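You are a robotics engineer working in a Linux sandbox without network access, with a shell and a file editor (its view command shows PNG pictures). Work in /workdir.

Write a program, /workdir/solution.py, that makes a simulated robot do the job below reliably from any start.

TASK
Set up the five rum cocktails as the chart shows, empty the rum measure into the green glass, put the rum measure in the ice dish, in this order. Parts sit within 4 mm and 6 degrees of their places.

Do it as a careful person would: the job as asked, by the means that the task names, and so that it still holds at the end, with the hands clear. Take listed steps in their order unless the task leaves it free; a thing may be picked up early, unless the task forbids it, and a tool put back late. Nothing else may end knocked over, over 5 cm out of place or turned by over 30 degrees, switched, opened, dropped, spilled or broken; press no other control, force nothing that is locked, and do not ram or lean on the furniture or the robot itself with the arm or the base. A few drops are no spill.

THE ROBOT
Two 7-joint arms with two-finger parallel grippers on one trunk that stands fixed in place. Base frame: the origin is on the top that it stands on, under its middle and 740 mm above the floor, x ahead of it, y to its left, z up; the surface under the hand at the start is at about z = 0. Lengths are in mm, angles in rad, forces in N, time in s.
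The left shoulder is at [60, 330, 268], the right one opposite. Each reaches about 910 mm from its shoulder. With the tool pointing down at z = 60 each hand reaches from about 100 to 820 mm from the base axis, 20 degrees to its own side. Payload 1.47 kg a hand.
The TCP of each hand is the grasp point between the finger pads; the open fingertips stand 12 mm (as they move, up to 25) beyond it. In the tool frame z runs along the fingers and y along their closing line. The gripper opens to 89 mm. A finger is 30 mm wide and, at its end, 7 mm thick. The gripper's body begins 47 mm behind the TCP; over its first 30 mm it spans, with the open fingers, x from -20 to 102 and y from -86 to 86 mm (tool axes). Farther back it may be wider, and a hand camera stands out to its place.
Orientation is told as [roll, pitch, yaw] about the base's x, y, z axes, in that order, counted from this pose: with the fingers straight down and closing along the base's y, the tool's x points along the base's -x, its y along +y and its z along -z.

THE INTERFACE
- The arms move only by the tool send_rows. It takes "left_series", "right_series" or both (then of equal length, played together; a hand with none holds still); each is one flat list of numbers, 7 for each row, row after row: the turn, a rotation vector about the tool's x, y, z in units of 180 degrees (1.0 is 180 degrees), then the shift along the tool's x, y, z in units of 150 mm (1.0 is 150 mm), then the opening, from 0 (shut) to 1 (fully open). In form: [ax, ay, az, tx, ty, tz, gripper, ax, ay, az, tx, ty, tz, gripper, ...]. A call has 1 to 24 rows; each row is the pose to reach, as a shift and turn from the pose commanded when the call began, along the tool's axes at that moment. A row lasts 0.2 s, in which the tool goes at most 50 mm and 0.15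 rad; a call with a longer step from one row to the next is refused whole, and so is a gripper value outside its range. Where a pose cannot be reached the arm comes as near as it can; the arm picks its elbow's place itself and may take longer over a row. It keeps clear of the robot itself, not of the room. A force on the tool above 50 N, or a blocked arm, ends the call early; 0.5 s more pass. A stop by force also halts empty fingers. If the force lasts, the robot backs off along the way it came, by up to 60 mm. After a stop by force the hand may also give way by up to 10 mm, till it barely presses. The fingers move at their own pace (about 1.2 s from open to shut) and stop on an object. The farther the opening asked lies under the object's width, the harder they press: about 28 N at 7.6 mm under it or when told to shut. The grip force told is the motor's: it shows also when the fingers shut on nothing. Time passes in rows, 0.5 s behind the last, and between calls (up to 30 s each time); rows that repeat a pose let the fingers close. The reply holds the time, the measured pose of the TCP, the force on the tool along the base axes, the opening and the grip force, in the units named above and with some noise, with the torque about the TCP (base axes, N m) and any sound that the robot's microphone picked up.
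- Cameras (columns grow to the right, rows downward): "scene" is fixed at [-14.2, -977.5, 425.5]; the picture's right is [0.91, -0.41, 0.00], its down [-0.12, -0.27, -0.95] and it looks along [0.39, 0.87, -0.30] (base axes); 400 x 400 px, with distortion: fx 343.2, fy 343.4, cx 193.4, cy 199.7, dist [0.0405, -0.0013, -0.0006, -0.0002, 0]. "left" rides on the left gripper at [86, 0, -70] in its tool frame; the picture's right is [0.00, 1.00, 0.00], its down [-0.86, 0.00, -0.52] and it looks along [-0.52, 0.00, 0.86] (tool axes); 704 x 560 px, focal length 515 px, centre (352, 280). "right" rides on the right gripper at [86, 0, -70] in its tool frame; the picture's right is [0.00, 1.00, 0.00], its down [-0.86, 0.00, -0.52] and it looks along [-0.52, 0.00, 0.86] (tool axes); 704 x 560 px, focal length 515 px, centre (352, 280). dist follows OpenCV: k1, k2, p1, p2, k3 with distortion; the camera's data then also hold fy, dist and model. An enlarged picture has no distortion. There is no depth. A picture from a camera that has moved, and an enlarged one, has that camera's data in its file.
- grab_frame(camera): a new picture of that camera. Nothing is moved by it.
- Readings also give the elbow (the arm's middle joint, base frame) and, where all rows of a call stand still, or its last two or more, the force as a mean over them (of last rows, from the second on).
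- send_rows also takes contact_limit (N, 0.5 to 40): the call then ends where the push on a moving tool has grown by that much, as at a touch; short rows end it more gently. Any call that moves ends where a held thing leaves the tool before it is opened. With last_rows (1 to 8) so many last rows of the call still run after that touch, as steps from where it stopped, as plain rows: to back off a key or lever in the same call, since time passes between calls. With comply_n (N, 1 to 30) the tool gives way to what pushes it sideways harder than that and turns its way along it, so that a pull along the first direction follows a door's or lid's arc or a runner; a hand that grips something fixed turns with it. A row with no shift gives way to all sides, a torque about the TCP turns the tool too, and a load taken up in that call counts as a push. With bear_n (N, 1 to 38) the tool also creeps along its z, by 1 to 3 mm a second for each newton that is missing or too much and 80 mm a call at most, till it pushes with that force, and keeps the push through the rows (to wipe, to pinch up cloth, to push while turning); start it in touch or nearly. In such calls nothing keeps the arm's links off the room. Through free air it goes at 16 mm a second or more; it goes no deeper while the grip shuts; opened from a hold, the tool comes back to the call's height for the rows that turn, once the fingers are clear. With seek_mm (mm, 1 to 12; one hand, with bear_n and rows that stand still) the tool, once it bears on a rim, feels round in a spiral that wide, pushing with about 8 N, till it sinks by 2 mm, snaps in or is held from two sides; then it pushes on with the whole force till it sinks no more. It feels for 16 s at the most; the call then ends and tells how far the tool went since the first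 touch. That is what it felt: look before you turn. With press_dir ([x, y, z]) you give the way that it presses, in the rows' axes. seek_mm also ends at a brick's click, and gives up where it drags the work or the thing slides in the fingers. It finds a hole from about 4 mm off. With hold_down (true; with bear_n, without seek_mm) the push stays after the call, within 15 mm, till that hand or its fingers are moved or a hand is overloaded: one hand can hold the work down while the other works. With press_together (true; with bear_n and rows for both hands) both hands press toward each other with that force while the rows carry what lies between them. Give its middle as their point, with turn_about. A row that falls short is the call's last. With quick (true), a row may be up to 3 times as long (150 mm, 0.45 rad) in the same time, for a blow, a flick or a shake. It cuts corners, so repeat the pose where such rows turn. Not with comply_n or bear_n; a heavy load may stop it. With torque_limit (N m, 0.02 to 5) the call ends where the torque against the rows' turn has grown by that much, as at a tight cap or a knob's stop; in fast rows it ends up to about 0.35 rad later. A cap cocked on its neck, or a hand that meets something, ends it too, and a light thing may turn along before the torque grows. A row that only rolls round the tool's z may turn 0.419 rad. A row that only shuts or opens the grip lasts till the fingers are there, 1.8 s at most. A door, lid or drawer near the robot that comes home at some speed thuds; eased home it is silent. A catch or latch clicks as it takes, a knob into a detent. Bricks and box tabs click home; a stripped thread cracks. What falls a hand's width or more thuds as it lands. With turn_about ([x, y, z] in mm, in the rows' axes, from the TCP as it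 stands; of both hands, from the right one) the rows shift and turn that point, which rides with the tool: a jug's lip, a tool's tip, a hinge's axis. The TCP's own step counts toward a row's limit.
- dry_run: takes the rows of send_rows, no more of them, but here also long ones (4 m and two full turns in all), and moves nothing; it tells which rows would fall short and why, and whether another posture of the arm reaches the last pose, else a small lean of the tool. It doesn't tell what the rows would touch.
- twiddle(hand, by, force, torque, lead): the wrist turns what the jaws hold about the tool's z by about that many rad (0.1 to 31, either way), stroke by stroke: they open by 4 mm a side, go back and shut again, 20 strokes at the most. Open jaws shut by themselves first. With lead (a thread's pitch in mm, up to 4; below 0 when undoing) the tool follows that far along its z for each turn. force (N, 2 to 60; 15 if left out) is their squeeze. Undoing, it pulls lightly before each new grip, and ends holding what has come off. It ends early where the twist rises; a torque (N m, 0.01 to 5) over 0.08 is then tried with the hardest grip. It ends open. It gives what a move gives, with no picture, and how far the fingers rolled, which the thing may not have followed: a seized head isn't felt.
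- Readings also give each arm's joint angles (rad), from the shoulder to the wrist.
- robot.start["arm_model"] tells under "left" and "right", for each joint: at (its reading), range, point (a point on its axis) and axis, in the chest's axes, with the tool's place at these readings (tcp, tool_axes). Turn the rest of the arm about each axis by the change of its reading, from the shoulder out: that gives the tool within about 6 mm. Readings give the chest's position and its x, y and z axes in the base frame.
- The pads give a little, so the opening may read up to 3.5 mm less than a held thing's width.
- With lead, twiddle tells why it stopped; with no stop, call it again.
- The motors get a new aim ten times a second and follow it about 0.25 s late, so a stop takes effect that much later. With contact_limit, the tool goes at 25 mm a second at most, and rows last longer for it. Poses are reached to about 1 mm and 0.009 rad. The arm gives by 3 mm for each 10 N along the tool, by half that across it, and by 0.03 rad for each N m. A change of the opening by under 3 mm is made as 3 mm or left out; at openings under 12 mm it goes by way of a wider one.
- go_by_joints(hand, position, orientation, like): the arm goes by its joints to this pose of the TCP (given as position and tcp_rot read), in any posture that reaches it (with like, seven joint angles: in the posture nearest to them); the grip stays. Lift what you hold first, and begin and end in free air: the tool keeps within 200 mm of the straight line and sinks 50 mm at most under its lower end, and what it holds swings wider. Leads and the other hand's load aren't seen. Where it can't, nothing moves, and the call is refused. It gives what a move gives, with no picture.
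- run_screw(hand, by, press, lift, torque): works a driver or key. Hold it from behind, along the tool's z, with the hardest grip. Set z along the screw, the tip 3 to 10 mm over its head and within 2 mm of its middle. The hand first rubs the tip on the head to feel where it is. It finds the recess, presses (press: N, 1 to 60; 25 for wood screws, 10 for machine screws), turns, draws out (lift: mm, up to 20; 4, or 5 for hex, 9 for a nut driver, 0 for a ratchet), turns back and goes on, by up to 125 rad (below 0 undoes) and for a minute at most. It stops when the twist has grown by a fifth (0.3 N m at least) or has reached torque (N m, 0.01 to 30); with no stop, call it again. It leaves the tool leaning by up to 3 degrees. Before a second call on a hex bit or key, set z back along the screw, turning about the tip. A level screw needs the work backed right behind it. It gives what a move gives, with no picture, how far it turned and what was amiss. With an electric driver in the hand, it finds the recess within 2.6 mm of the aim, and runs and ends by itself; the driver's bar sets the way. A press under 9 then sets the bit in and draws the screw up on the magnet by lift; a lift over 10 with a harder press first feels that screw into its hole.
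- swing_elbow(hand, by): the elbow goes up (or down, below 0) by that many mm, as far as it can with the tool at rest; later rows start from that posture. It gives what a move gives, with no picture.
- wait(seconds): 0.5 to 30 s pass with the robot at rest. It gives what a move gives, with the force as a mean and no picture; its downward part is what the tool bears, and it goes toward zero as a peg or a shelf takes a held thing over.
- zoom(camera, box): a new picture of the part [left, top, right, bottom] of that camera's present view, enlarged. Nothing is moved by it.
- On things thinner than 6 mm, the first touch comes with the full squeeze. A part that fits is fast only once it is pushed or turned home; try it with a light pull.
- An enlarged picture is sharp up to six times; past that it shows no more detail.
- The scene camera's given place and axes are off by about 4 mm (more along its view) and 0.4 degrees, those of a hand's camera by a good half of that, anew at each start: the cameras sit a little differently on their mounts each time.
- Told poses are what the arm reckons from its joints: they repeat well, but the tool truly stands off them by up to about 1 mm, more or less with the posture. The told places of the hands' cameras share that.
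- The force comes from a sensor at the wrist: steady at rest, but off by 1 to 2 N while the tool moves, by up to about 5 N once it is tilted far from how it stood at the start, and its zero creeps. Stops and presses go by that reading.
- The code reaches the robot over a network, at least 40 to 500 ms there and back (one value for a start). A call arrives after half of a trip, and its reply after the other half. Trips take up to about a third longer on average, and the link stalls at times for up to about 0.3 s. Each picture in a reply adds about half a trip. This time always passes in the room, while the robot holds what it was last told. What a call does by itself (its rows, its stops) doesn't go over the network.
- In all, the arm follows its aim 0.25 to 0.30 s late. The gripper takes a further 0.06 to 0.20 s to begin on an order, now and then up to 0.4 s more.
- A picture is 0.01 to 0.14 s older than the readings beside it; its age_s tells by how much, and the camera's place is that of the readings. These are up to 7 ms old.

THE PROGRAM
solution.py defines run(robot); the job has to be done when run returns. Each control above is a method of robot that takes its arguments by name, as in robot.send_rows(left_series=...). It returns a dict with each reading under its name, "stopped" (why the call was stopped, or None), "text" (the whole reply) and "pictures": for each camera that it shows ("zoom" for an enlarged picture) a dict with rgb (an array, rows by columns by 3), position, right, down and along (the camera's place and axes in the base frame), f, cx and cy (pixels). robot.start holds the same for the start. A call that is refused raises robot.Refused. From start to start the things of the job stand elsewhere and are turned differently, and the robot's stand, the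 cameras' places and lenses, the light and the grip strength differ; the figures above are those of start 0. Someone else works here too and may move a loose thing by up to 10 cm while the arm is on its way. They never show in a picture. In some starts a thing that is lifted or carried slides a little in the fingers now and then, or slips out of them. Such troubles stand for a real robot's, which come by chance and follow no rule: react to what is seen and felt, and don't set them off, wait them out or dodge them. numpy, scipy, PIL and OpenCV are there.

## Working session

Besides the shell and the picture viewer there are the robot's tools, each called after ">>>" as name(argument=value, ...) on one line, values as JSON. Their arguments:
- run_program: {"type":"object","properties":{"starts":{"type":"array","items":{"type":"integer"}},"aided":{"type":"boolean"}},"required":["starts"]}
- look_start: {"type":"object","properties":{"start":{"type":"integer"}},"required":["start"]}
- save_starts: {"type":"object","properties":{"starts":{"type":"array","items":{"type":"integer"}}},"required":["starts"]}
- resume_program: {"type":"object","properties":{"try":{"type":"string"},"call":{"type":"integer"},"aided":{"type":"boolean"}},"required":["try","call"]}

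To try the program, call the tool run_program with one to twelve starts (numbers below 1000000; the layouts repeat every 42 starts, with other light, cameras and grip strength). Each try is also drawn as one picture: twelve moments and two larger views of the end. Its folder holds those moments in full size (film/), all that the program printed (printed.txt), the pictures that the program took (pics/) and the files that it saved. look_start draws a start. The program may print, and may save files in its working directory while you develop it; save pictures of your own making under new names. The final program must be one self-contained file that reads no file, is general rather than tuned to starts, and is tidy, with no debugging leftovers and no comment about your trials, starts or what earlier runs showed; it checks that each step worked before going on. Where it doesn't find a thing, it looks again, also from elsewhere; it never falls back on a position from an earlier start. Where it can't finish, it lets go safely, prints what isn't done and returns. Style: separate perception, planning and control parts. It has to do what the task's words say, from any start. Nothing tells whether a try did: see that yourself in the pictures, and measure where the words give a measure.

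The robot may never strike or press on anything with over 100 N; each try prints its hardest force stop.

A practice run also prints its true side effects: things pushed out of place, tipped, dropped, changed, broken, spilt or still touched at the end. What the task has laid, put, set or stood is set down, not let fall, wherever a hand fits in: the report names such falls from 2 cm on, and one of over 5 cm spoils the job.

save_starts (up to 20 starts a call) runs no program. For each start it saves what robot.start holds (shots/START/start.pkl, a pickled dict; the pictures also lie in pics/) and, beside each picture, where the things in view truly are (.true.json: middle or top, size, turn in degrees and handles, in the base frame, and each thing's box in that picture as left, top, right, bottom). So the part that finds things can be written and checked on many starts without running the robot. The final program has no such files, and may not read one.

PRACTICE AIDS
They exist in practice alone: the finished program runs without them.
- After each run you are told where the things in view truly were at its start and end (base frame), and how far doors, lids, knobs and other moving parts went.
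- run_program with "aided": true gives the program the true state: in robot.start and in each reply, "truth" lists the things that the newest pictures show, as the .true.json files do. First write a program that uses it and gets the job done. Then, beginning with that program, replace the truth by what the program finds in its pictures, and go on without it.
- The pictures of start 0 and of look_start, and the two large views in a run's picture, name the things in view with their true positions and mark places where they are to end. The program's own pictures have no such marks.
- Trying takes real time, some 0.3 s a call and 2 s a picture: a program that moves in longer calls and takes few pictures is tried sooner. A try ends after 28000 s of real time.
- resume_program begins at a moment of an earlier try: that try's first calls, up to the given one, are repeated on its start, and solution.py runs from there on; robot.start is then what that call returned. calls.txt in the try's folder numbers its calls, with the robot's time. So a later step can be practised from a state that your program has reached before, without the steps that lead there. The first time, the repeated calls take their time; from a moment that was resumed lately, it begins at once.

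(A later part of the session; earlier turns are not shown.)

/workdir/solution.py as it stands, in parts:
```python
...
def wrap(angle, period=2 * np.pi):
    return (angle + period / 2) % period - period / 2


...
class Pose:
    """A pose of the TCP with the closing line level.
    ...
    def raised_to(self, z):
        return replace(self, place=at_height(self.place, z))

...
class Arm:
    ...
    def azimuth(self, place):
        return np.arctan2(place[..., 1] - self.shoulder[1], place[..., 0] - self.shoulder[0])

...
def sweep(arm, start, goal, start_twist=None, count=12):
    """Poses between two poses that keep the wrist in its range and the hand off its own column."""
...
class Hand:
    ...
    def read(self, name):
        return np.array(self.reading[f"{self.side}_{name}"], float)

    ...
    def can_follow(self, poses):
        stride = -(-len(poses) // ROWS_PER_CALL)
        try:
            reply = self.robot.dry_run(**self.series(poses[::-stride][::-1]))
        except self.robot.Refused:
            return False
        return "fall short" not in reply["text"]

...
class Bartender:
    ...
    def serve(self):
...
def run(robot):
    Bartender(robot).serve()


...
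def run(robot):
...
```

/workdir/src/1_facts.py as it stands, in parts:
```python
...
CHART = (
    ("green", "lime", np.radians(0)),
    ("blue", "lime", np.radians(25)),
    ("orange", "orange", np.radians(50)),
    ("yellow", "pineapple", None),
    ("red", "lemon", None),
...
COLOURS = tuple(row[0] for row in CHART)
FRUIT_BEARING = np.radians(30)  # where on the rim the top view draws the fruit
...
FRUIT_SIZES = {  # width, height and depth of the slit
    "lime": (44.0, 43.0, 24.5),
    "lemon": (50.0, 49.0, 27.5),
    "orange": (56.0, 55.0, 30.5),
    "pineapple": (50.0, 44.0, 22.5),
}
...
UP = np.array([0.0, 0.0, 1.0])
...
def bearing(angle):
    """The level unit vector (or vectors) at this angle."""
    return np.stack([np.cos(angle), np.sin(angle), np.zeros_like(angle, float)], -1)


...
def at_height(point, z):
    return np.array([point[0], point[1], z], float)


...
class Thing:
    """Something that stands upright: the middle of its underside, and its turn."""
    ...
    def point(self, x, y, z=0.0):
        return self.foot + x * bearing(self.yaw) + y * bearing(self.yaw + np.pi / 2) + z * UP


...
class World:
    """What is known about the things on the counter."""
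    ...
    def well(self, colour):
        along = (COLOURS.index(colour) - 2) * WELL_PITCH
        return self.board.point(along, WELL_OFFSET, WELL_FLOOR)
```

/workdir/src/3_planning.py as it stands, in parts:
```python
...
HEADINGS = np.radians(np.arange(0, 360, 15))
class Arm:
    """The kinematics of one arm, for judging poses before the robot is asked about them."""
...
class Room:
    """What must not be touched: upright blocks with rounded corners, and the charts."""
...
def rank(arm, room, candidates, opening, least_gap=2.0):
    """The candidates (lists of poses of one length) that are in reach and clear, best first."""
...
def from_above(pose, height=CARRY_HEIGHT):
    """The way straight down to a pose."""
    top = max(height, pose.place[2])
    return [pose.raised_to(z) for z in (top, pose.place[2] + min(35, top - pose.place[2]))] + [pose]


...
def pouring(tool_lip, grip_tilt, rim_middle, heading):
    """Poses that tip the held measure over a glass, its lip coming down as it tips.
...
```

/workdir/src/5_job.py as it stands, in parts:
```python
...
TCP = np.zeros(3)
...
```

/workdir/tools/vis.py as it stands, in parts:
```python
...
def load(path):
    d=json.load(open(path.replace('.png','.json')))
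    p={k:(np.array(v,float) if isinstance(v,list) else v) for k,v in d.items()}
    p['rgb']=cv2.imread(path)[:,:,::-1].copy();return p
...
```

```bash
cd /workdir && cat src/4_control.py src/5_job.py src/9_dev.py tools/build.py
```

```text
# ======================================================================================
# Control
# ======================================================================================

ROWS_PER_CALL = 24


class Lost(Trouble):
    """The held thing has left the fingers."""


class Hand:
    """One arm with its gripper and camera. It tracks the pose that it last commanded."""

    def __init__(self, robot, side):
        self.robot, self.side = robot, side
        self.reading = robot.start
        self.arm = Arm(robot.start["arm_model"][side], np.array(robot.start["chest position"]))
        self.outward = np.sign(self.arm.shoulder[1])
        self.aim_place, self.aim_axes = self.place, self.axes
        self.opening = FULL_OPENING
        self.mount = Mount()
        self.parked = False

    # ---- readings

    def read(self, name):
        return np.array(self.reading[f"{self.side}_{name}"], float)

    @property
    def place(self):
        return self.read("position")

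    @property
    def axes(self):
        return Rotation.from_euler("xyz", self.read("tcp_rot")).as_matrix() @ TOOL_DOWN

    @property
    def pose(self):
        """The commanded pose."""
        along, closing = self.aim_axes[:, 2], self.aim_axes[:, 1]
        heading = np.arctan2(-closing[0], closing[1])
        return Pose(self.aim_place, heading, np.arctan2(-along @ bearing(heading), -along[2]))

    @property
    def twist(self):
        """Arm.twist of the present pose, on the side of the range where the wrist really is."""
        roll = self.arm.roll_sense * self.read("joint angles")[6]
        return roll + wrap(self.arm.twist(self.pose) - roll)

    def in_tool(self, point):
        return self.axes.T @ (point - self.place)

    def rest(self, seconds=0.5):
        self.reading = self.robot.wait(seconds=seconds)

    def look(self):
        picture = self.robot.grab_frame(camera=self.side)["pictures"][self.side]
        return View(picture, self.mount, float(self.read("width")))

    # ---- moves

    def series(self, poses):
        rows = [[*Rotation.from_matrix(self.aim_axes.T @ pose.axes).as_rotvec() / np.pi,
                 *self.aim_axes.T @ (pose.place - self.aim_place) / 150,
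                 self.opening / FULL_OPENING] for pose in poses]
        return {f"{self.side}_series": [float(value) for row in rows for value in row]}

    def can_follow(self, poses):
        stride = -(-len(poses) // ROWS_PER_CALL)
        try:
            reply = self.robot.dry_run(**self.series(poses[::-stride][::-1]))
        except self.robot.Refused:
            return False
        return "fall short" not in reply["text"]

    def send(self, poses, **options):
        """Send one call. Returns whether it was ended by the touch that was asked for."""
        start, goal = self.aim_place, poses[-1]
        self.parked = False
        self.reading = self.robot.send_rows(**self.series(poses), **options)
        why = self.reading["stopped"]
        if not why and np.linalg.norm(self.place - goal.place) < 10:
            self.aim_place, self.aim_axes = goal.place, goal.axes
            return False
        if why and "as much as was asked" in why:
            line = (goal.place - start) / max(np.linalg.norm(goal.place - start), 1e-6)
            self.aim_place = start + line * (line @ (self.place - start))
            return True
        self.aim_place, self.aim_axes = self.place, self.axes
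        raise Trouble(why or f"the {self.side} arm fell short")

    def follow(self, poses, step=40.0, turn=0.13, **options):
        """Pass through the poses, easing in and out, by at most `step` mm and `turn` rad a row."""
        poses = [self.pose] + list(poses)
        path = np.array([[*pose.place, pose.heading, pose.tilt] for pose in poses])
        path[:, 3] = np.unwrap(path[:, 3])
        legs = np.diff(path, axis=0)
        effort = np.maximum(np.linalg.norm(legs[:, :3], axis=1) / step,
                            np.linalg.norm(legs[:, 3:], axis=1) / turn)
        clock = np.concatenate([[0], np.cumsum(effort + 1e-9)])
        calls = int(clock[-1] // (ROWS_PER_CALL - 3)) + 1
        span = clock[-1] / calls
        pace = np.array([0.4, *np.ones(int(np.ceil(max(span - 0.8, 0)))), 0.4])
        for call in range(calls):
            moments = span * (call + np.cumsum(pace) / pace.sum())
            rows = np.stack([np.interp(moments, clock, column) for column in path.T], 1)
            if self.send([Pose(row[:3], row[3], row[4]) for row in rows], **options):
                return True
        return False

    def shift(self, by, **options):
        return self.follow([self.pose.shifted(by)], **options)

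    def rise(self, height=CARRY_HEIGHT, **options):
        if self.aim_place[2] < height - 1:
            self.follow([self.pose.raised_to(height)], **options)

    def lower(self, by, limit, step=3.0):
        """Go down until the push grows by `limit`. Returns whether something was touched."""
        return self.shift(-by * UP, step=step, contact_limit=limit)

    def settle(self, tool_point, target, within=0.25):
        """Correct the arm's small following error until a point of the tool is at the target."""
        for _ in range(4):
            error = target - self.place - self.axes @ tool_point
            if np.hypot(*error[:2]) < within and abs(error[2]) < 3 * within:
                break
            self.send([self.pose.shifted(error)] * 2)

    def set_opening(self, opening):
        self.opening = opening
        self.send([self.pose])

    def holds(self, width, tolerance=4.0):
        return self.read("finger_force") > 1.0 and abs(self.read("width") - width) < tolerance


# ======================================================================================
# The job
# ======================================================================================

TCP = np.zeros(3)
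GLASS_GRIP_HEIGHT, GLASS_OPENING = 62.0, 76.0
ICE_GRIP_DEPTH, ICE_OPENING = 8.0, 46.0
FRUIT_GRIP_DEPTH, FRUIT_OPENING = 16.0, 18.0
MEASURE_GRIP_HEIGHT, MEASURE_OPENING = 40.0, 66.0
ATTEMPTS = 1


class Bartender:
    def __init__(self, robot):
        self.hands = [Hand(robot, "left"), Hand(robot, "right")]
        self.world = World()

    # ---- getting about

    def travel(self, hand, options, room=None, **speed):
        """Go to the first pose of the best option that the robot agrees to, and return it."""
        for other in self.hands:
            if other is not hand:
                self.park(other)
        return self.go(hand, options, room, **speed)

    def go(self, hand, options, room=None, **speed):
        room = room or Room(self.world)
        hand.rise(**speed)
        for option in options[:10]:
            goal = option.poses[0]
            for way in routes(hand.arm, room, hand.pose, hand.twist, goal, hand.opening)[:2]:
                if hand.can_follow(way + option.poses[1:]):
                    hand.follow(way, **speed)
                    return option.poses
        raise Trouble(f"the {hand.side} hand finds no way there")

    def park(self, hand):
        if not hand.parked:
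            spots = [Pose(np.array([x, hand.outward * 640, 340.0]), hand.outward * 2.4)
                     for x in (190.0, 290.0)]
            self.go(hand, [Option([spot]) for spot in spots])
            hand.parked = True

    def choose(self, *variants):
        """The hand and variant that suit best. A variant maps a hand to options for each stage."""
        rated = []
        for penalty, variant in variants:
            for hand in self.hands:
                stages = variant(hand)
                if all(stages):
                    merit = min(stage[0].merit for stage in stages) - penalty
                    reach = max(level_distance(stage[0].poses[-1].place, hand.arm.shoulder) for stage in stages)
                    rated.append((merit - reach / 1000, hand, stages))
            if rated and max(r[0] for r in rated) > 0.6:
                break
        if not rated:
            raise Trouble("neither hand reaches")
        return max(rated, key=lambda entry: entry[0])[1:]

    # ---- looking

    def survey(self):
        views = []
        for hand in self.hands:
            self.park(hand)
        for hand in self.hands:
            for y in (630, 380, 130):
                pose = Pose.bringing(CAMERA_PLACE, [310, hand.outward * y, 520], hand.outward * np.pi / 2, CAMERA_SLANT)
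                self.travel(hand, [Option([pose])])
                views.append(hand.look())
        find_all(views, self.world)

    # ---- glasses

    def place_glass(self, colour):
        world = self.world
        glass = world.glasses[colour]

        def ways(hand, foot, tilt):
            poses = [Pose(foot + GLASS_GRIP_HEIGHT * UP, heading, tilt) for heading in HEADINGS]
            return rank(hand.arm, Room(world, [glass]), [from_above(p) for p in poses], GLASS_OPENING)

        hand, (picks, puts) = self.choose(*[
            (abs(tilt), lambda hand, tilt=tilt: [ways(hand, foot, tilt) for foot in (glass.foot, world.well(colour))])
            for tilt in (0, 0.3, -0.3, 0.6)])
        hand.set_opening(GLASS_OPENING)
        grip = self.travel(hand, picks)[-1]
        hand.follow([grip.raised_to(130)])
        locate(hand.look(), glass)
        hand.follow([replace(grip, place=at_height(glass.foot, 110))])
        if hand.lower(110 - GLASS_GRIP_HEIGHT, 5, 5):
            raise Trouble("the fingers met something on the way to the glass")
        hand.settle(TCP, glass.foot + GLASS_GRIP_HEIGHT * UP, 0.5)
        hand.set_opening(50)
        if not hand.holds(57):
            raise Trouble("the glass is not in the fingers")
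        foot = hand.in_tool(glass.foot) * [1, 0, 1]
        hand.rise()
        hand.look()
        put = self.travel(hand, puts, Room(world, [glass]))[-1]
        hand.follow([put.raised_to(130)])
        locate(hand.look(), world.board)
        well = world.well(colour)
        hand.follow([Pose.bringing(foot, well + 13 * UP, put.heading, put.tilt)])
        hand.settle(foot, well + 13 * UP)
        hand.look()
        hand.lower(18, 3)
        print(colour, "foot at", hand.place + hand.axes @ foot - well)
        hand.set_opening(70)
        hand.rise(160)
        glass.foot = well
        locate(hand.look(), glass)
        hand.rise()

    # ---- ice

    def add_ice(self, colour, turn):
        world = self.world
        glass = world.glasses[colour]
        grip_point = np.array([0, 0, tip_reach(ICE_SIDE) - ICE_GRIP_DEPTH + ICE_SIDE])
        quarters = np.arange(4) * np.pi / 2

        def picks(hand, block):
            poses = [Pose.bringing(grip_point, block.foot, block.yaw + q) for q in quarters]
            return rank(hand.arm, Room(world, [block]), [from_above(p) for p in poses], ICE_OPENING)

        def puts(hand):
            place = glass.foot + (GLASS_HEIGHT + tip_reach(ICE_SIDE) + 1) * UP
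            poses = [Pose(place, world.board.yaw + turn + q) for q in quarters]
            return rank(hand.arm, Room(world, [glass]), [from_above(p) for p in poses], ICE_OPENING)

        hand, (takes, drops) = self.choose(*[(0, lambda hand, b=b: [picks(hand, b), puts(hand)]) for b in world.ice])
        block = min(world.ice, key=lambda b: level_distance(b.foot, takes[0].poses[-1].place))
        hand.set_opening(ICE_OPENING)
        grip = self.travel(hand, takes)[-1]
        hand.look()
        hand.follow([grip.raised_to(100)])
        locate(hand.look(), block)
        grip = Pose.bringing(grip_point, block.foot, block.yaw + quarters[np.argmin(np.abs(wrap(block.yaw + quarters - grip.heading)))])
        hand.follow([grip.shifted(18 * UP)])
        if hand.lower(18, 3):
            raise Trouble("the fingers met something on the way to the ice")
        hand.settle(grip_point, block.foot, 0.4)
        hand.set_opening(26)
        if not hand.holds(ICE_SIDE):
            raise Trouble("the ice is not in the fingers")
        foot = hand.in_tool(block.foot) * [1, 0, 1]
        world.ice = [b for b in world.ice if b is not block]
        hand.rise()
        hand.look()
        put = self.travel(hand, drops)[-1]
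        hand.follow([put.shifted(40 * UP)])
        locate(hand.look(), glass)
        above = glass.foot + (GLASS_HEIGHT + 5) * UP
        hand.settle(foot, above)
        hand.lower(5 + ICE_SIDE - ICE_GRIP_DEPTH + 1, 2, 2)
        hand.shift(1.0 * UP)
        hand.set_opening(37)
        hand.rise(160)
        hand.look()
        hand.rise()

    # ---- fruit

    def garnish(self, colour, kind):
        world = self.world
        glass = world.glasses[colour]
        _, height, slit = FRUIT_SIZES[kind]
        grip_point = np.array([0, 0, tip_reach(FRUIT_THICKNESS) - FRUIT_GRIP_DEPTH + height])
        outward = world.board.yaw + FRUIT_BEARING

        def seat():
            return glass.foot + RIM_RADIUS * bearing(outward) + (GLASS_HEIGHT - slit) * UP

        def ways(hand, foot, yaw, without):
            poses = [Pose.bringing(grip_point, foot, yaw + half) for half in (0, np.pi)]
            return rank(hand.arm, Room(world, without), [from_above(p) for p in poses], FRUIT_OPENING)

        hand, (takes, puts) = self.choose(*[
            (0, lambda hand, f=f: [ways(hand, f.foot, f.yaw, [f]), ways(hand, seat(), outward, [glass])])
            for f in world.fruit if f.kind == kind])
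        fruit = min(world.fruit, key=lambda f: level_distance(f.foot, takes[0].poses[-1].place))
        hand.set_opening(FRUIT_OPENING)
        grip = self.travel(hand, takes)[-1]
        hand.follow([grip.raised_to(130).shifted(45 * bearing(grip.heading + np.pi / 2))])
        hand.look()
        hand.follow([grip.raised_to(130).shifted(-45 * bearing(grip.heading + np.pi / 2))])
        hand.look()
        hand.follow([grip.raised_to(110)])
        locate(hand.look(), fruit)
        grip = Pose.bringing(grip_point, fruit.foot, grip.heading + wrap(fruit.yaw - grip.heading, np.pi))
        hand.follow([grip.shifted(22 * UP)])
        if hand.lower(22, 2):
            raise Trouble("the fingers met something on the way to the fruit")
        hand.settle(grip_point, fruit.foot)
        for opening in (6.3, 6.1, 5.9):
            hand.set_opening(opening)
            if hand.holds(FRUIT_THICKNESS):
                break
            hand.set_opening(14)
        else:
            raise Trouble("the fruit is not in the fingers")
        foot = hand.in_tool(fruit.foot) * [1, 0, 1]
        world.fruit = [f for f in world.fruit if f is not fruit]
        hand.shift(18 * UP, step=6)
        hand.rise()
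        hand.look()
        put = self.travel(hand, puts)[-1]
        hand.follow([put.shifted((slit + 25) * UP)])
        locate(hand.look(), glass)
        hand.follow([put.shifted((slit + 3) * UP)])
        hand.settle(foot, seat() + (slit + 3) * UP)
        hand.look()
        touched = hand.lower(slit + 4, 1.2, 1.5)
        print(colour, kind, touched, "foot at", hand.place + hand.axes @ foot - seat(), hand.read("contact_force"))
        hand.look()
        hand.set_opening(FRUIT_OPENING)
        world.garnishes[colour] = Thing(kind, seat(), outward)
        hand.shift(30 * UP, step=10)
        hand.rise()
        hand.look()

    # ---- rum

    def add_rum(self):
        world = self.world
        measure, glass = world.measure, world.glasses["green"]
        room = Room(world, [measure])

        def ways(hand, foot, tilt):
            poses = [Pose(foot + MEASURE_GRIP_HEIGHT * UP, heading, tilt) for heading in HEADINGS]
            return rank(hand.arm, room, [from_above(p) for p in poses], MEASURE_OPENING)

        def pours(hand, tilt, offset=TCP):
            upright = Pose(TCP, 0.0, tilt).axes
            lip = upright.T @ [-np.sign(tilt) * MEASURE_RADIUS, 0, MEASURE_HEIGHT - MEASURE_GRIP_HEIGHT] + offset
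            rim = glass.foot + GLASS_HEIGHT * UP
            candidates = [pouring(lip, tilt, rim, heading) for heading in HEADINGS]
            return rank(hand.arm, room, [[c[0].raised_to(CARRY_HEIGHT)] + c for c in candidates], 42, 5)

        dish_floor = world.dish.foot + DISH_FLOOR * UP
        hand, (picks, tips, puts) = self.choose(*[
            (0, lambda hand, tilt=tilt: [ways(hand, measure.foot, tilt), pours(hand, tilt), ways(hand, dish_floor, tilt)])
            for tilt in (0.95, 0.75, -0.5)])
        hand.set_opening(MEASURE_OPENING)
        grip = self.travel(hand, picks)[-1]
        hand.follow([grip.raised_to(110)])
        locate(hand.look(), measure)
        hand.follow([replace(grip, place=at_height(measure.foot, 95))])
        if hand.lower(95 - MEASURE_GRIP_HEIGHT, 5, 5):
            raise Trouble("the fingers met something on the way to the measure")
        hand.settle(TCP, measure.foot + MEASURE_GRIP_HEIGHT * UP, 0.5)
        hand.set_opening(36)
        if not hand.holds(42):
            raise Trouble("the measure is not in the fingers")
        foot = hand.in_tool(measure.foot) * [1, 0, 1]
        gently = dict(step=18.0, turn=0.09)
        hand.rise(**gently)
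        hand.look()
        poses = self.travel(hand, tips, room, **gently)
        hand.follow(poses[1:2], **gently)
        hand.look()
        hand.rest(2)
        print("before", hand.read("contact_force"))
        hand.follow(poses[2:], step=6, turn=0.04)
        hand.rest(3)
        hand.look()
        hand.follow(poses[-2:0:-1], step=15, turn=0.1)
        hand.rest(2)
        print("after", hand.read("contact_force"))
        hand.look()
        put = self.travel(hand, puts, room)[-1]
        hand.follow([put.raised_to(110)])
        locate(hand.look(), world.dish)
        target = world.dish.foot + (DISH_FLOOR + 6) * UP
        hand.follow([Pose.bringing(foot, target, put.heading, put.tilt)])
        hand.settle(foot, target, 0.5)
        hand.lower(12, 2, 2)
        hand.set_opening(MEASURE_OPENING)
        measure.foot = world.dish.foot + DISH_FLOOR * UP
        hand.rise()
        hand.look()

    def serve(self):
        self.survey()
        steps = [(self.place_glass, colour) for colour in COLOURS]
        steps += [(self.add_ice, colour, turn) for colour, _, turn in CHART if turn is not None]
        steps += [(self.garnish, colour, kind) for colour, kind, _ in CHART]
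        steps += [(self.add_rum,)]
        for step, *arguments in steps:
            print("==", step.__name__, *arguments)
            step(*arguments)
        for hand in self.hands:
            self.park(hand)


def run(robot):
    Bartender(robot).serve()


# ---- development logging
import pickle as _pickle, time as _time, traceback as _tb
_run = run
class _Log:
    def __init__(s, robot):
        s._r=robot; s.start=robot.start; s.Refused=robot.Refused; s.log=[]; s.n=0; s.t0=_time.time(); s.spent={}
    def __getattr__(s,name):
        def call(**kw):
            t=_time.time()
            r=getattr(s._r,name)(**kw); s.n+=1
            s.spent[name]=s.spent.get(name,0)+_time.time()-t
            e={k:v for k,v in r.items() if k not in('pictures','text')}
            e['call']=name; e['kw']=kw; e['n']=s.n
            e['stack']=[(f.name,f.lineno) for f in _tb.extract_stack() if 'solution' in f.filename][2:-1]
            if name=='dry_run': e['text']=r['text']
            e['pics']={c:{k:v for k,v in p.items() if k!='rgb'} for c,p in r.get('pictures',{}).items()}
            for p in r.get('pictures',{}).values(): p['truth']=r.get('truth')
            s.log.append(e)
            if r.get('stopped') and 'as much as was asked' not in r['stopped']: print('STOP',s.n,r['stopped'])
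            if name=='dry_run' and 'short' in r['text']: print('DRY',s.n,r['text'][:170])
            return r
        return call
def run(robot):
    import builtins,sys
    np.set_printoptions(precision=2,suppress=True)
    L=_Log(robot); out=[]; pr=builtins.print
    builtins.print=lambda *a,**k: out.append(f'[{L.n}] '+' '.join(str(x) for x in a))
    try: _run(L)
    except Exception: out.append(_tb.format_exc()[-700:])
    finally:
        builtins.print=pr
        out.append(f'real {_time.time()-L.t0:.0f}s '+str({k:round(v) for k,v in L.spent.items()}))
        open('log.txt','w').write('\n'.join(out)+'\n')
        print('\n'.join(o[:200] for o in out[-3:]))
        _pickle.dump({'start':{k:v for k,v in robot.start.items() if k!='pictures'},'log':L.log},open('log.pkl','wb'))
import sys
mode=sys.argv[1]
parts={'stub':['1_facts','2_stub','3_planning','4_control','5_job','9_dev'],
       'dev':['1_facts','2_perception','3_planning','4_control','5_job','9_dev'],
       'final':['1_facts','2_perception','3_planning','4_control','5_job']}[mode]
out=sys.argv[2] if len(sys.argv)>2 else '/workdir/solution.py'
open(out,'w').write(''.join(open(f'/workdir/src/{p}.py').read() for p in parts))
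```

```bash
cd /workdir && cat tools/base.py tools/vis.py tools/lg.py tools/mont.py; cat start0/pics/000_scene.true.json 2>/dev/null | head -c 1500; ls start0/pics shots/0/pics
```

```text
import numpy as np, cv2, pickle
from scipy.spatial.transform import Rotation as Rot
R0=np.diag([-1.,1,-1])
def rot(roll=0,pitch=0,yaw=0): return Rot.from_euler('xyz',[roll,pitch,yaw]).as_matrix()@R0
class Hand:
    def __init__(s,robot,side):
        s.robot=robot;s.side=side;s.grip=1.0;s.sync(robot.start)
    def sync(s,r):
        s.last=r;s.p=np.array(r[s.side+'_position'],float);s.R=rot(*r[s.side+'_tcp_rot'])
    def move(s,p=None,R=None,grip=None,step=40,astep=0.13,hold=0,**kw):
        p=s.p if p is None else np.array(p,float);R=s.R if R is None else R
        if grip is not None: s.grip=grip
        rv=Rot.from_matrix(s.R.T@R).as_rotvec()
        n=max(1,int(np.ceil(max(np.linalg.norm(p-s.p)/step,np.linalg.norm(rv)/astep))))
        poses=[(s.p+(p-s.p)*k/n,s.R@Rot.from_rotvec(rv*k/n).as_matrix()) for k in range(1,n+1)]+[(p,R)]*hold
        while poses:
            ch,poses=poses[:24],poses[24:]
            rows=[]
            for q,Q in ch: rows+=list(Rot.from_matrix(s.R.T@Q).as_rotvec()/np.pi)+list(s.R.T@(q-s.p)/150)+[s.grip]
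            r=s.robot.send_rows(**{s.side+'_series':[float(v) for v in rows]},**kw)
            s.last=r;s.p,s.R=ch[-1]
            if r['stopped']:
                print('STOP',r['stopped']);s.sync(r);break
        return r
def look_pose(target,dist,elev,az):
    """camera looks at target from dist; elev: angle of view below level; az: heading"""
    R=rot(0,-(np.pi/2-elev-0.5443),az)
    along=R@np.array([-0.5179,0,0.8554])
    cam=np.array(target)-dist*along
    return cam-R@np.array([86,0,-70.]),R
import numpy as np, cv2, json
def load(path):
    d=json.load(open(path.replace('.png','.json')))
    p={k:(np.array(v,float) if isinstance(v,list) else v) for k,v in d.items()}
    p['rgb']=cv2.imread(path)[:,:,::-1].copy();return p
def proj(p,P):
    d=np.asarray(P,float)-p['position'];z=d@p['along']
    return np.stack([p['cx']+p['f']*(d@p['right'])/z,p['cy']+p['f']*(d@p['down'])/z],-1)
def rect(p,o,u,v,hu,hv,s,grid=10):
    a=np.arange(-hu*s,hu*s+1)/s;b=np.arange(-hv*s,hv*s+1)/s
    P=np.array(o,float)+a[None,:,None]*np.array(u)+b[::-1,None,None]*np.array(v)
    uv=proj(p,P).astype(np.float32)-0.5
    im=cv2.remap(p['rgb'],uv[...,0],uv[...,1],cv2.INTER_CUBIC)[:,:,::-1].copy()
    if grid:
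        ov=im.copy()
        for x in range(-int(hu//grid)*grid,int(hu)+1,grid):
            cv2.line(ov,(int((x+hu)*s),0),(int((x+hu)*s),9999),(255,255,0) if x else (255,0,255),1)
        for y in range(-int(hv//grid)*grid,int(hv)+1,grid):
            cv2.line(ov,(0,int((hv-y)*s)),(9999,int((hv-y)*s)),(255,255,0) if y else (255,0,255),1)
        im=cv2.addWeighted(im,.7,ov,.3,0)
    return im
def uvec(deg): a=np.radians(deg);return np.array([np.cos(a),np.sin(a),0])
Z=np.array([0,0,1.])
import sys,pickle
d=pickle.load(open(sys.argv[1]+'/log.pkl','rb'));a,b=int(sys.argv[2]),int(sys.argv[3]);mode=sys.argv[4] if len(sys.argv)>4 else 'j'
for e in d['log'][a-1:b]:
    if e['call'] in('dry_run','grab_frame','zoom'):
        if mode!='j':print(e['n'],e['call'],e['stack'][-2:])
        continue
    s='left' if 'left_series' in e['kw'] or e['kw'].get('hand')=='left' else 'right'
    if e['call']=='wait': s=last
    last=s
    if mode=='j': print(e['n'],e['time'],s[0],e[s+'_position'],e[s+'_tcp_rot'],e[s+'_joint angles'],e['stack'][-3][0],(e['stopped'] or '')[:30])
    else: print(e['n'],e['time'],s[0],e[s+'_position'],e[s+'_tcp_rot'],'F',e[s+'_contact_force'],'w',e[s+'_width'],e[s+'_finger_force'],e['stack'][-2][0],(e['stopped'] or '')[:30])
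import sys,cv2,numpy as np
def mont(files,out,cols=3,w=None,labels=None):
    ims=[cv2.imread(f) if isinstance(f,str) else f for f in files]
    if w is None: w=ims[0].shape[1]
    ims=[cv2.resize(i,(w,int(i.shape[0]*w/i.shape[1])),interpolation=cv2.INTER_AREA if i.shape[1]>w else cv2.INTER_CUBIC) for i in ims]
    h=max(i.shape[0] for i in ims)
    rows=(len(ims)+cols-1)//cols
    M=np.zeros((rows*h,cols*w,3),np.uint8)
    for k,i in enumerate(ims):
        i=i.copy()
        lab=labels[k] if labels else (files[k][-28:] if isinstance(files[k],str) else str(k))
        cv2.putText(i,lab,(3,14),0,0.45,(0,0,0),3);cv2.putText(i,lab,(3,14),0,0.45,(255,255,255),1)
        M[k//cols*h:k//cols*h+i.shape[0],k%cols*w:k%cols*w+w]=i
    cv2.imwrite(out,M)
if __name__=='__main__':
    mont(sys.argv[4:],sys.argv[1],int(sys.argv[2]),int(sys.argv[3]))
shots/0/pics:
000_left.json
000_left.png
000_left.true.json
000_right.json
000_right.png
000_right.true.json
000_scene.json
000_scene.png
000_scene.true.json

start0/pics:
000_left.json
000_left.png
000_right.json
000_right.png
000_scene.json
000_scene.png
```

View /workdir/start0/pics/000_scene.png

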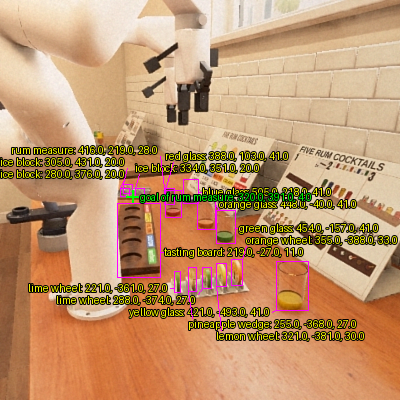

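```bash
cd /workdir && python3 tools/build.py stub && python3 - <<'E'
s=open('solution.py').read()
s=s.replace('''def run(robot):
    Bartender(robot).serve()
''','''def run(robot):
    B=Bartender(robot); L,R=B.hands
    def gbj(h,p,head,like):
        try:
            h.reading=robot.go_by_joints(hand=h.side,position=[float(v) for v in p],orientation=[0.,0.,float(wrap(head))],like=like)
            h.aim_place,h.aim_axes=h.place,h.axes
            print(h.side,h.reading['time'],h.place,h.read('joint angles'),h.read('elbow'),h.reading['stopped'])
        except robot.Refused as e: print('refused',e)
    def probe(h):
        o=-h.outward
        res=[]
        for x,y in((159,202),(66,197),(200,260),(260,330)):
            for z in (190,62):
                best=''
                for tw in (0,1.57,-1.57):
                    p=np.array([x,o*y,z],float)
                    goal=Pose(p,h.arm.azimuth(p)+np.pi+tw)
                    way=sweep(h.arm,h.pose,goal.raised_to(190),h.twist)+[goal]
                    best+='y' if h.can_follow(way) else 'n'
                res.append(best)
        print('probe',h.side,res)
    for h,g in((R,L),(L,R)):
        o=h.outward
        gbj(g,[350,-o*100,300],g.arm.azimuth(np.array([350,-o*100,300.]))+np.pi,[0.6,-.2,0,1.9,0,1.4,0])
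        gbj(h,[220,o*680,340],o*1.8,[1.4,0.37,-2.65,2.04,0.17,1.43,-2.65]); probe(g)
        robot.grab_frame(camera='scene')
        gbj(h,[160,o*700,340],-o*1.8,[1.3,-.2,0,1.9,0,1.4,0]); probe(g)
        robot.grab_frame(camera='scene')
        gbj(h,[160,o*700,340],-o*1.8,[-1.3,-.2,0,1.9,0,1.4,0]); probe(g)
        robot.grab_frame(camera='scene')
''')
s=s.replace("if name=='dry_run' and 'short' in r['text']: print('DRY',s.n,r['text'][:170])","pass")
s=s.replace("out[-3:]","out")
open('solution.py','w').write(s)
E
python3 - <<'E'
import pickle,numpy as np
s=pickle.load(open('/workdir/shots/0/start.pkl','rb'))
for k in('left','right'):
    m=s['arm_model'][k]
    print(k,m['at'],m['range']);print(np.round(m['axis'],2).tolist());print(np.round(m['point']).tolist())
E
```

```text
left [0.65939, -0.16808, 0.03927, 1.92056, 0.00663, 1.38893, -2.44503] [[-3.05433, 3.05433], [-2.02458, 2.05949], [-3.05433, 3.05433], [-0.05236, 3.15905], [-3.05433, 3.05433], [-1.65806, 3.10669], [-3.05433, 3.05433]]
[[0.0, 0.0, -1.0], [0.61, 0.79, 0.0], [0.13, -0.1, -0.99], [0.64, 0.77, 0.01], [-0.75, 0.63, 0.18], [0.64, 0.77, 0.0], [0.0, -0.0, 1.0]]
[[60.0, 330.0, 0.0], [60.0, 330.0, 0.0], [21.0, 360.0, 289.0], [61.0, 327.0, 298.0], [330.0, 101.0, 312.0], [330.0, 101.0, 312.0], [388.0, 52.0, 215.0]]
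right [1.08298, -0.77528, -0.41207, 2.14501, -0.28746, 1.72299, -2.40768] [[-3.05433, 3.05433], [-2.02458, 2.05949], [-3.05433, 3.05433], [-0.05236, 3.15905], [-3.05433, 3.05433], [-1.65806, 3.10669], [-3.05433, 3.05433]]
[[0.0, 0.0, 1.0], [-0.88, 0.47, 0.0], [-0.33, -0.62, 0.71], [-0.68, 0.68, 0.28], [0.73, 0.66, 0.15], [-0.67, 0.74, 0.0], [-0.0, -0.0, -1.0]]
[[60.0, -330.0, 0.0], [60.0, -330.0, 0.0], [-36.0, -511.0, 209.0], [-2.0, -491.0, 243.0], [256.0, -287.0, 368.0], [256.0, -287.0, 368.0], [312.0, -236.0, 271.0]]
```

>>> run_program(starts=[0], aided=true)

```text
start 0: the program ran to its end; ended at 104 s after 158 calls; force stops 0; side effects: none; picture: runs/014_start0/film.png
truly, at the start (base frame, mm): tasting board middle [219.0, -27.0, 11.0], turned 75.0 degrees; green glass middle [454.0, -157.0, 41.0], turned 34.0 degrees; ice block middle [280.0, 376.0, 20.0], turned -34.0 degrees; lime wheel middle [288.0, -374.0, 27.0], turned -101.0 degrees; blue glass middle [505.0, 218.0, 41.0], turned -179.0 degrees; ice block middle [334.0, 351.0, 20.0], turned -27.0 degrees; lime wheel middle [221.0, -361.0, 27.0], turned -101.0 degrees; orange glass middle [448.0, -40.0, 41.0], turned -144.0 degrees; ice block middle [305.0, 431.0, 20.0], turned -20.0 degrees; orange wheel middle [355.0, -388.0, 33.0], turned -101.0 degrees; yellow glass middle [421.0, -493.0, 41.0], turned -10.0 degrees; pineapple wedge middle [255.0, -368.0, 27.0], turned -101.0 degrees; red glass middle [388.0, 103.0, 41.0], turned -96.0 degrees; lemon wheel middle [321.0, -381.0, 30.0], turned -101.0 degrees; rum measure middle [416.0, 219.0, 28.0], turned -91.0 degrees; dish top [320.0, 391.0, 4.0], turned -25.0 degrees
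truly, at the end (base frame, mm): tasting board middle [219.0, -27.0, 11.0], turned 75.0 degrees; green glass middle [454.0, -157.0, 41.0], turned 34.0 degrees; ice block middle [280.0, 376.0, 20.0], turned -34.0 degrees; lime wheel middle [288.0, -374.0, 27.0], turned -101.0 degrees; blue glass middle [505.0, 218.0, 41.0], turned -179.0 degrees; ice block middle [334.0, 351.0, 20.0], turned -27.0 degrees; lime wheel middle [221.0, -361.0, 27.0], turned -101.0 degrees; orange glass middle [448.0, -40.0, 41.0], turned -144.0 degrees; ice block middle [305.0, 431.0, 20.0], turned -20.0 degrees; orange wheel middle [355.0, -388.0, 33.0], turned -101.0 degrees; yellow glass middle [421.0, -493.0, 41.0], turned -10.0 degrees; pineapple wedge middle [255.0, -368.0, 27.0], turned -101.0 degrees; red glass middle [388.0, 103.0, 41.0], turned -96.0 degrees; lemon wheel middle [321.0, -381.0, 30.0], turned -101.0 degrees; rum measure middle [416.0, 219.0, 28.0], turned -91.0 degrees; dish top [320.0, 391.0, 4.0], turned -25.0 degrees
[1] left 3.7 [349.5 100.  300.2] [ 0.67 -0.37  0.    2.2  -0.    1.31  0.  ] [ 15.  365.  560.1] None
[2] right 7.3 [ 219.5 -679.8  340.1] [ 1.32  0.38 -2.6   2.04  0.2   1.44 -2.67] [ 103.1 -271.1  557. ] None
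[26] probe left ['nnn', 'nnn', 'nnn', 'nnn', 'nyn', 'nyn', 'yyy', 'yyy']
[28] right 24.6 [ 160.  -700.1  340.1] [ 0.43 -1.13 -0.92  1.96 -0.88  1.92  0.87] [-150.9 -473.1  422. ] None
[52] probe left ['yyn', 'yyn', 'nnn', 'nnn', 'yyn', 'yyn', 'yyy', 'yyy']
[54] right 39.9 [ 159.7 -700.2  339.9] [-1.27 -0.33 -0.03  2.05 -0.01  1.42  0.04] [  46.  -289.1  562.1] None
[78] probe left ['nnn', 'nnn', 'nnn', 'nnn', 'nnn', 'nnn', 'nyn', 'nyn']
[80] right 55.2 [349.8 -99.4 300.1] [ 0.68 -0.37 -0.01  2.2  -0.    1.31  0.01] [  16.1 -366.1  560.1] None
[81] left 59.4 [219.7 680.3 340. ] [ 1.32  0.39 -2.59  2.04  0.2   1.44 -2.67] [103.9 269.9 556. ] None
[105] probe right ['nnn', 'nnn', 'nnn', 'nnn', 'nny', 'nny', 'yyy', 'yyy']
[107] left 76.5 [159.7 700.4 339.7] [ 0.43 -1.13 -0.92  1.96 -0.88  1.92  0.87] [-150.9  473.   422. ] None
[131] probe right ['yny', 'yny', 'nnn', 'nnn', 'yny', 'yny', 'yyy', 'yyy']
[133] left 91.6 [159.9 700.4 339.8] [-1.27 -0.32 -0.03  2.05 -0.01  1.42  0.04] [ 45.9 290.2 563. ] None
[157] probe right ['nnn', 'nnn', 'nnn', 'nnn', 'nnn', 'nnn', 'nny', 'nny']
real 103s {'go_by_joints': 19, 'dry_run': 79, 'grab_frame': 5}
```

```bash
cd /workdir
python3 - <<'E'
import json,glob,pickle,numpy as np
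L={}
for s in range(42):
    T={}
    for f in glob.glob(f'shots/{s}/pics/*.true.json'):
        d=json.load(open(f))
        if isinstance(d,dict): d=d.get('things',d)
        for t in d: T[t['name'],tuple(t.get('centre',t.get('top')))]=t
    L[s]=list(T.values())
    if len(T)!=16: print(s,len(T),sorted(n for n,_ in T))
print(L[0][:3])
pickle.dump(L,open('layouts.pkl','wb'))
E
```

```text
2 15 ['blue glass', 'dish', 'green glass', 'ice block', 'ice block', 'ice block', 'lemon wheel', 'lime wheel', 'orange glass', 'orange wheel', 'pineapple wedge', 'red glass', 'rum measure', 'tasting board', 'yellow glass']
6 15 ['blue glass', 'dish', 'garnish rack', 'green glass', 'ice block', 'ice block', 'ice block', 'lemon wheel', 'lime wheel', 'orange glass', 'orange wheel', 'red glass', 'rum measure', 'tasting board', 'yellow glass']
7 15 ['blue glass', 'dish', 'green glass', 'ice block', 'ice block', 'ice block', 'lemon wheel', 'lime wheel', 'orange glass', 'orange wheel', 'recipe chart', 'red glass', 'rum measure', 'tasting board', 'yellow glass']
19 12 ['blue glass', 'green glass', 'lemon wheel', 'lime wheel', 'lime wheel', 'orange wheel', 'pineapple wedge', 'recipe chart', 'red glass', 'rum measure', 'tasting board', 'yellow glass']
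22 15 ['blue glass', 'green glass', 'ice block', 'ice block', 'leaflet', 'lemon wheel', 'lime wheel', 'lime wheel', 'orange glass', 'orange wheel', 'pineapple wedge', 'red glass', 'rum measure', 'tasting board', 'yellow glass']
35 13 ['blue glass', 'green glass', 'lemon wheel', 'lime wheel', 'lime wheel', 'orange glass', 'orange wheel', 'pineapple wedge', 'recipe chart', 'red glass', 'rum measure', 'tasting board', 'yellow glass']
37 15 ['blue glass', 'garnish rack', 'green glass', 'ice block', 'ice block', 'ice block', 'leaflet', 'lemon wheel', 'orange glass', 'orange wheel', 'recipe chart', 'red glass', 'rum measure', 'tasting board', 'yellow glass']
[{'name': 'tasting board', 'centre': [219.0, -27.0, 11.0], 'size': [480.0, 112.0, 22.0], 'yaw': 75.0, 'tilt': 0, 'foot_top_z': [0.0, 22.0], 'box': [485, 0, 570, 23]}, {'name': 'green glass', 'centre': [454.0, -157.0, 41.0], 'size': [58.0, 58.0, 82.0], 'yaw': 34.0, 'tilt': 0, 'foot_top_z': [0.0, 82.0], 'box': [3, 151, 129, 261]}, {'name': 'ice block', 'centre': [280.0, 376.0, 20.0], 'size': [31.0, 31.0, 31.0], 'yaw': -34.0, 'tilt': 0, 'foot_top_z': [4.0, 35.0]}]
```

```bash
cd /workdir && cat > tools/layout.py <<'E'
import pickle,numpy as np
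def world_of(S,s):
    """truth World of layout s, with gaps filled; S = solution namespace (module)"""
    L=pickle.load(open('/workdir/layouts.pkl','rb'))[s%42]
    w=S.World(); fr=[]
    for t in L:
        n=t['name']
        if n=='dish': w.dish=S.Thing('dish',np.array([*t['top'][:2],0.]),np.radians(t['yaw']));continue
        if n in('recipe chart','leaflet','ice dish'): continue
        th=S.Thing({'tasting':'board','garnish':'rack','rum':'measure'}.get(n.split()[0],n.split()[0]),np.array([*t['centre'][:2],t['foot_top_z'][0]],float),np.radians(t['yaw']))
        if n.endswith('glass'): w.glasses[th.kind]=th
        elif th.kind=='ice': w.ice.append(th)
        elif th.kind in S.FRUIT_SIZES: fr.append(th)
        else: setattr(w,th.kind,th)
    o=[f for f in fr if f.kind=='orange'][0]
    w.rack=S.Thing('rack',S.at_height(o.point(0,-68),0),o.yaw)
    w.fruit=[S.Thing(k,w.rack.point(0,34*(i-2),5),o.yaw) for i,k in enumerate(['lime','pineapple','lime','lemon','orange'])]
    return w
E
python3 tools/build.py stub /tmp/sol.py && cat > /tmp/chk.py <<'E'
import sys;sys.path[:0]=['/tmp','/workdir/tools']
import sol as S,pickle,numpy as np,time
from sol import *
from layout import world_of
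for s in range(42):
    w=world_of(S,s)
    if len(w.glasses)<5 or w.dish is None or len(w.ice)<3: print(s,'incomplete');continue
    st=pickle.load(open(f'/workdir/shots/{s}/start.pkl','rb'))
    arms=[Arm(st['arm_model'][k],np.array(st['chest position'])) for k in('left','right')]
    out=[]
    def best(f,tilts):
        for t in tilts:
            m=[min((x[0].merit if x else -9) for x in f(a,t)) for a in arms]
            if max(m)>0.5: break
        return '' if t==tilts[0] else f'{t}({max(m):.1f})'
    for c in COLOURS:
        g=w.glasses[c]
        r=best(lambda a,t:[rank(a,Room(w,[g]),[from_above(Pose(f+62*UP,h,t)) for h in HEADINGS],76) for f in(g.foot,w.well(c))],(0,0.3,0.6,0.9,-0.4))
        if r: out.append(f'{c}:{r}{g.foot[:2].round()}->{w.well(c)[:2].round()}')
        g.foot=w.well(c)
    Q=np.arange(4)*np.pi/2
    for (c,k,turn),b in zip(CHART[:3],list(w.ice)):
        g=w.glasses[c]
        r=best(lambda a,t:[rank(a,Room(w,[b]),[from_above(Pose(b.foot+48*UP,b.yaw+q,t)) for q in Q],46),rank(a,Room(w,[g]),[from_above(Pose(g.foot+108*UP,w.board.yaw+turn+q,t)) for q in Q],46)],(0,0.25,-0.25,0.5))
        if r: out.append(f'ice {c}:{r}')
    for (c,k,turn),i in zip(CHART,(0,2,4,1,3)):
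        g=w.glasses[c];f=[f for f in w.fruit if f.kind==k][0];h=FRUIT_SIZES[k][1];o=w.board.yaw+FRUIT_BEARING
        seat=g.foot+27.9*bearing(o)+58*UP
        r=best(lambda a,t:[rank(a,Room(w,[x]),[from_above(Pose(p+(h+9)*UP,y+q,t)) for q in (0,np.pi)],18) for x,p,y in((f,f.foot,f.yaw),(g,seat,o))],(0,0.3,-0.3,0.6,-0.6))
        if r: out.append(f'{k} {c}:{r}')
        w.fruit=[x for x in w.fruit if x is not f]; w.garnishes[c]=Thing(k,seat,o)
    m=w.measure;room=Room(w,[m]);g=w.glasses['green'];w.ice=[]
    def f(a,t):
        up=Pose(np.zeros(3),0.,t).axes;lip=up.T@[-np.sign(t)*21.5,0,16]
        return [rank(a,room,[from_above(Pose(p+40*UP,h,t)) for h in HEADINGS],66) for p in(m.foot,w.dish.foot+4*UP)]+[rank(a,room,[pouring(lip,t,g.foot+82*UP,h) for h in HEADINGS],42,5)]
    r=best(f,(0.95,0.75,-0.5,0.5))
    if r: out.append(f'rum:{r} m{m.foot[:2]} g{g.foot[:2].round()} d{w.dish.foot[:2]}')
    print(s,*out,flush=True)
E
time python3 /tmp/chk.py
```

```text
0 ice green:0.25(1.1) lime green:0.3(1.3) lime blue:0.3(1.3) pineapple yellow:0.3(0.8) rum:0.5(-9.0) m[416. 219.] g[ 160. -202.] d[320. 391.]
1 incomplete
2 ice green:0.5(-9.0) ice orange:0.25(1.1) lime green:0.3(1.1) lime blue:0.3(1.3) pineapple yellow:0.3(1.5) lemon red:0.3(1.7) rum:0.5(-9.0) m[387. 363.] g[309. 140.] d[206. 373.]
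3 ice green:0.25(0.8) lime green:-0.6(-9.0) rum:0.5(-9.0) m[501. 411.] g[180. 216.] d[332. 441.]
4 lime green:0.3(1.2) pineapple yellow:0.3(0.8) rum:0.5(-9.0) m[430. 418.] g[304. 101.] d[435. 267.]
5 incomplete
6 blue:0.3(1.4)[404. 541.]->[275. 412.] orange:0.3(2.0)[386. 298.]->[267. 320.] ice orange:0.25(1.3) rum:0.5(-9.0) m[491. 558.] g[283. 503.] d[141. 683.]
7 lime green:-0.3(0.6) lime blue:0.3(0.5) pineapple yellow:0.3(0.6) lemon red:0.3(1.5) rum:0.5(-9.0) m[517. 224.] g[313. 104.] d[311. 288.]
8 yellow:0.3(1.9)[  66. -197.]->[204. -36.] ice green:0.25(1.4) ice blue:-0.25(0.9) ice orange:0.5(1.4) rum:0.5(-9.0) m[437. 393.] g[237. 238.] d[212. 439.]
9 green:0.3(2.0)[437. -28.]->[241. 354.] ice green:-0.25(0.9) ice blue:0.25(0.6) lime green:0.3(1.3) rum:0.5(-9.0) m[421. 388.] g[241. 354.] d[191. 556.]
10 rum:0.5(-9.0) m[305. 350.] g[ 164. -165.] d[327. 493.]
11 ice blue:0.25(0.6) rum:0.5(-9.0) m[514. 254.] g[315. 372.] d[196. 538.]
12 lime green:-0.3(0.7) lime blue:0.3(0.5) pineapple yellow:0.3(0.6) lemon red:0.3(1.0) rum:0.5(-9.0) m[467. 250.] g[279. 104.] d[298. 340.]
13 rum:0.5(-9.0) m[230. 374.] g[ 229. -205.] d[397. 420.]
14 ice green:0.25(1.4) ice orange:0.25(1.4) lime green:-0.6(0.7) lime blue:0.3(1.3) pineapple yellow:0.3(1.5) lemon red:0.3(1.7) rum:0.5(-9.0) m[418. 414.] g[220. 142.] d[246. 349.]
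15 ice green:-0.25(1.3) ice blue:0.25(1.5) rum:0.5(-9.0) m[368. 275.] g[ 137. -185.] d[230. 353.]
16 ice blue:0.25(1.5) lime green:-0.3(0.7) lime blue:-0.3(0.7) pineapple yellow:-0.3(0.9) lemon red:0.3(1.0) rum:0.5(-9.0) m[367. 363.] g[193. 131.] d[244. 343.]
17 rum:0.5(-9.0) m[368. 315.] g[271. 295.] d[238. 582.]
18 ice green:0.25(0.6) ice blue:0.25(0.7) ice orange:0.5(0.4) rum:0.5(-9.0) m[483. 301.] g[187. -65.] d[151. 487.]
19 incomplete
20 incomplete
21 ice green:-0.25(0.6) ice blue:0.5(0.5) ice orange:0.25(0.7) rum:0.5(-9.0) m[441. 394.] g[235. 256.] d[192. 449.]
22 incomplete
23 lime green:0.6(0.9) pineapple yellow:0.3(0.7) rum:0.5(-9.0) m[483. 261.] g[299.  91.] d[344. 423.]
24 ice green:0.25(1.4) ice orange:0.25(0.7) lime green:-0.6(0.5) lime blue:0.3(0.5) pineapple yellow:0.3(1.5) rum:0.5(-9.0) m[354. 245.] g[199. 201.] d[274. 377.]
25 incomplete
26 rum:0.5(-9.0) m[321. 439.] g[325. 306.] d[344. 602.]
27 incomplete
28 ice green:0.25(1.4) rum:0.5(-9.0) m[419. 260.] g[282. 192.] d[316. 383.]
29 incomplete
30 incomplete
31 ice green:0.25(0.6) ice blue:0.25(1.4) ice orange:0.25(1.4) lime green:0.6(1.2) rum:0.5(-9.0) m[300.  64.] g[ 172. -220.] d[228. 376.]
32 ice green:0.25(1.4) pineapple yellow:0.3(1.5) lemon red:0.3(1.7) rum:0.5(-9.0) m[457. 307.] g[247. 140.] d[271. 360.]
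33 yellow:0.3(1.0)[ 369. -614.]->[ 231. -291.] red:0.3(2.0)[ 341. -110.]->[ 231. -383.] pineapple yellow:0.3(1.2) rum:0.5(-9.0) m[506. 116.] g[231. -15.] d[197. 180.]Traceback (most recent call last):
  File "/tmp/chk.py", line 36, in <module>
    r=best(f,(0.95,0.75,-0.5,0.5))
  File "/tmp/chk.py", line 13, in best
    m=[min((x[0].merit if x else -9) for x in f(a,t)) for a in arms]
                                              ~^^^^^
  File "/tmp/chk.py", line 35, in f
    return [rank(a,room,[from_above(Pose(p+40*UP,h,t)) for h in HEADINGS],66) for p in(m.foot,w.dish.foot+4*UP)]+[rank(a,room,[pouring(lip,t,g.foot+82*UP,h) for h in HEADINGS],42,5)]
                                                                                       ^^^^^^
AttributeError: 'NoneType' object has no attribute 'foot'

real	0m59.998s
user	0m57.871s
sys	0m1.311s
```

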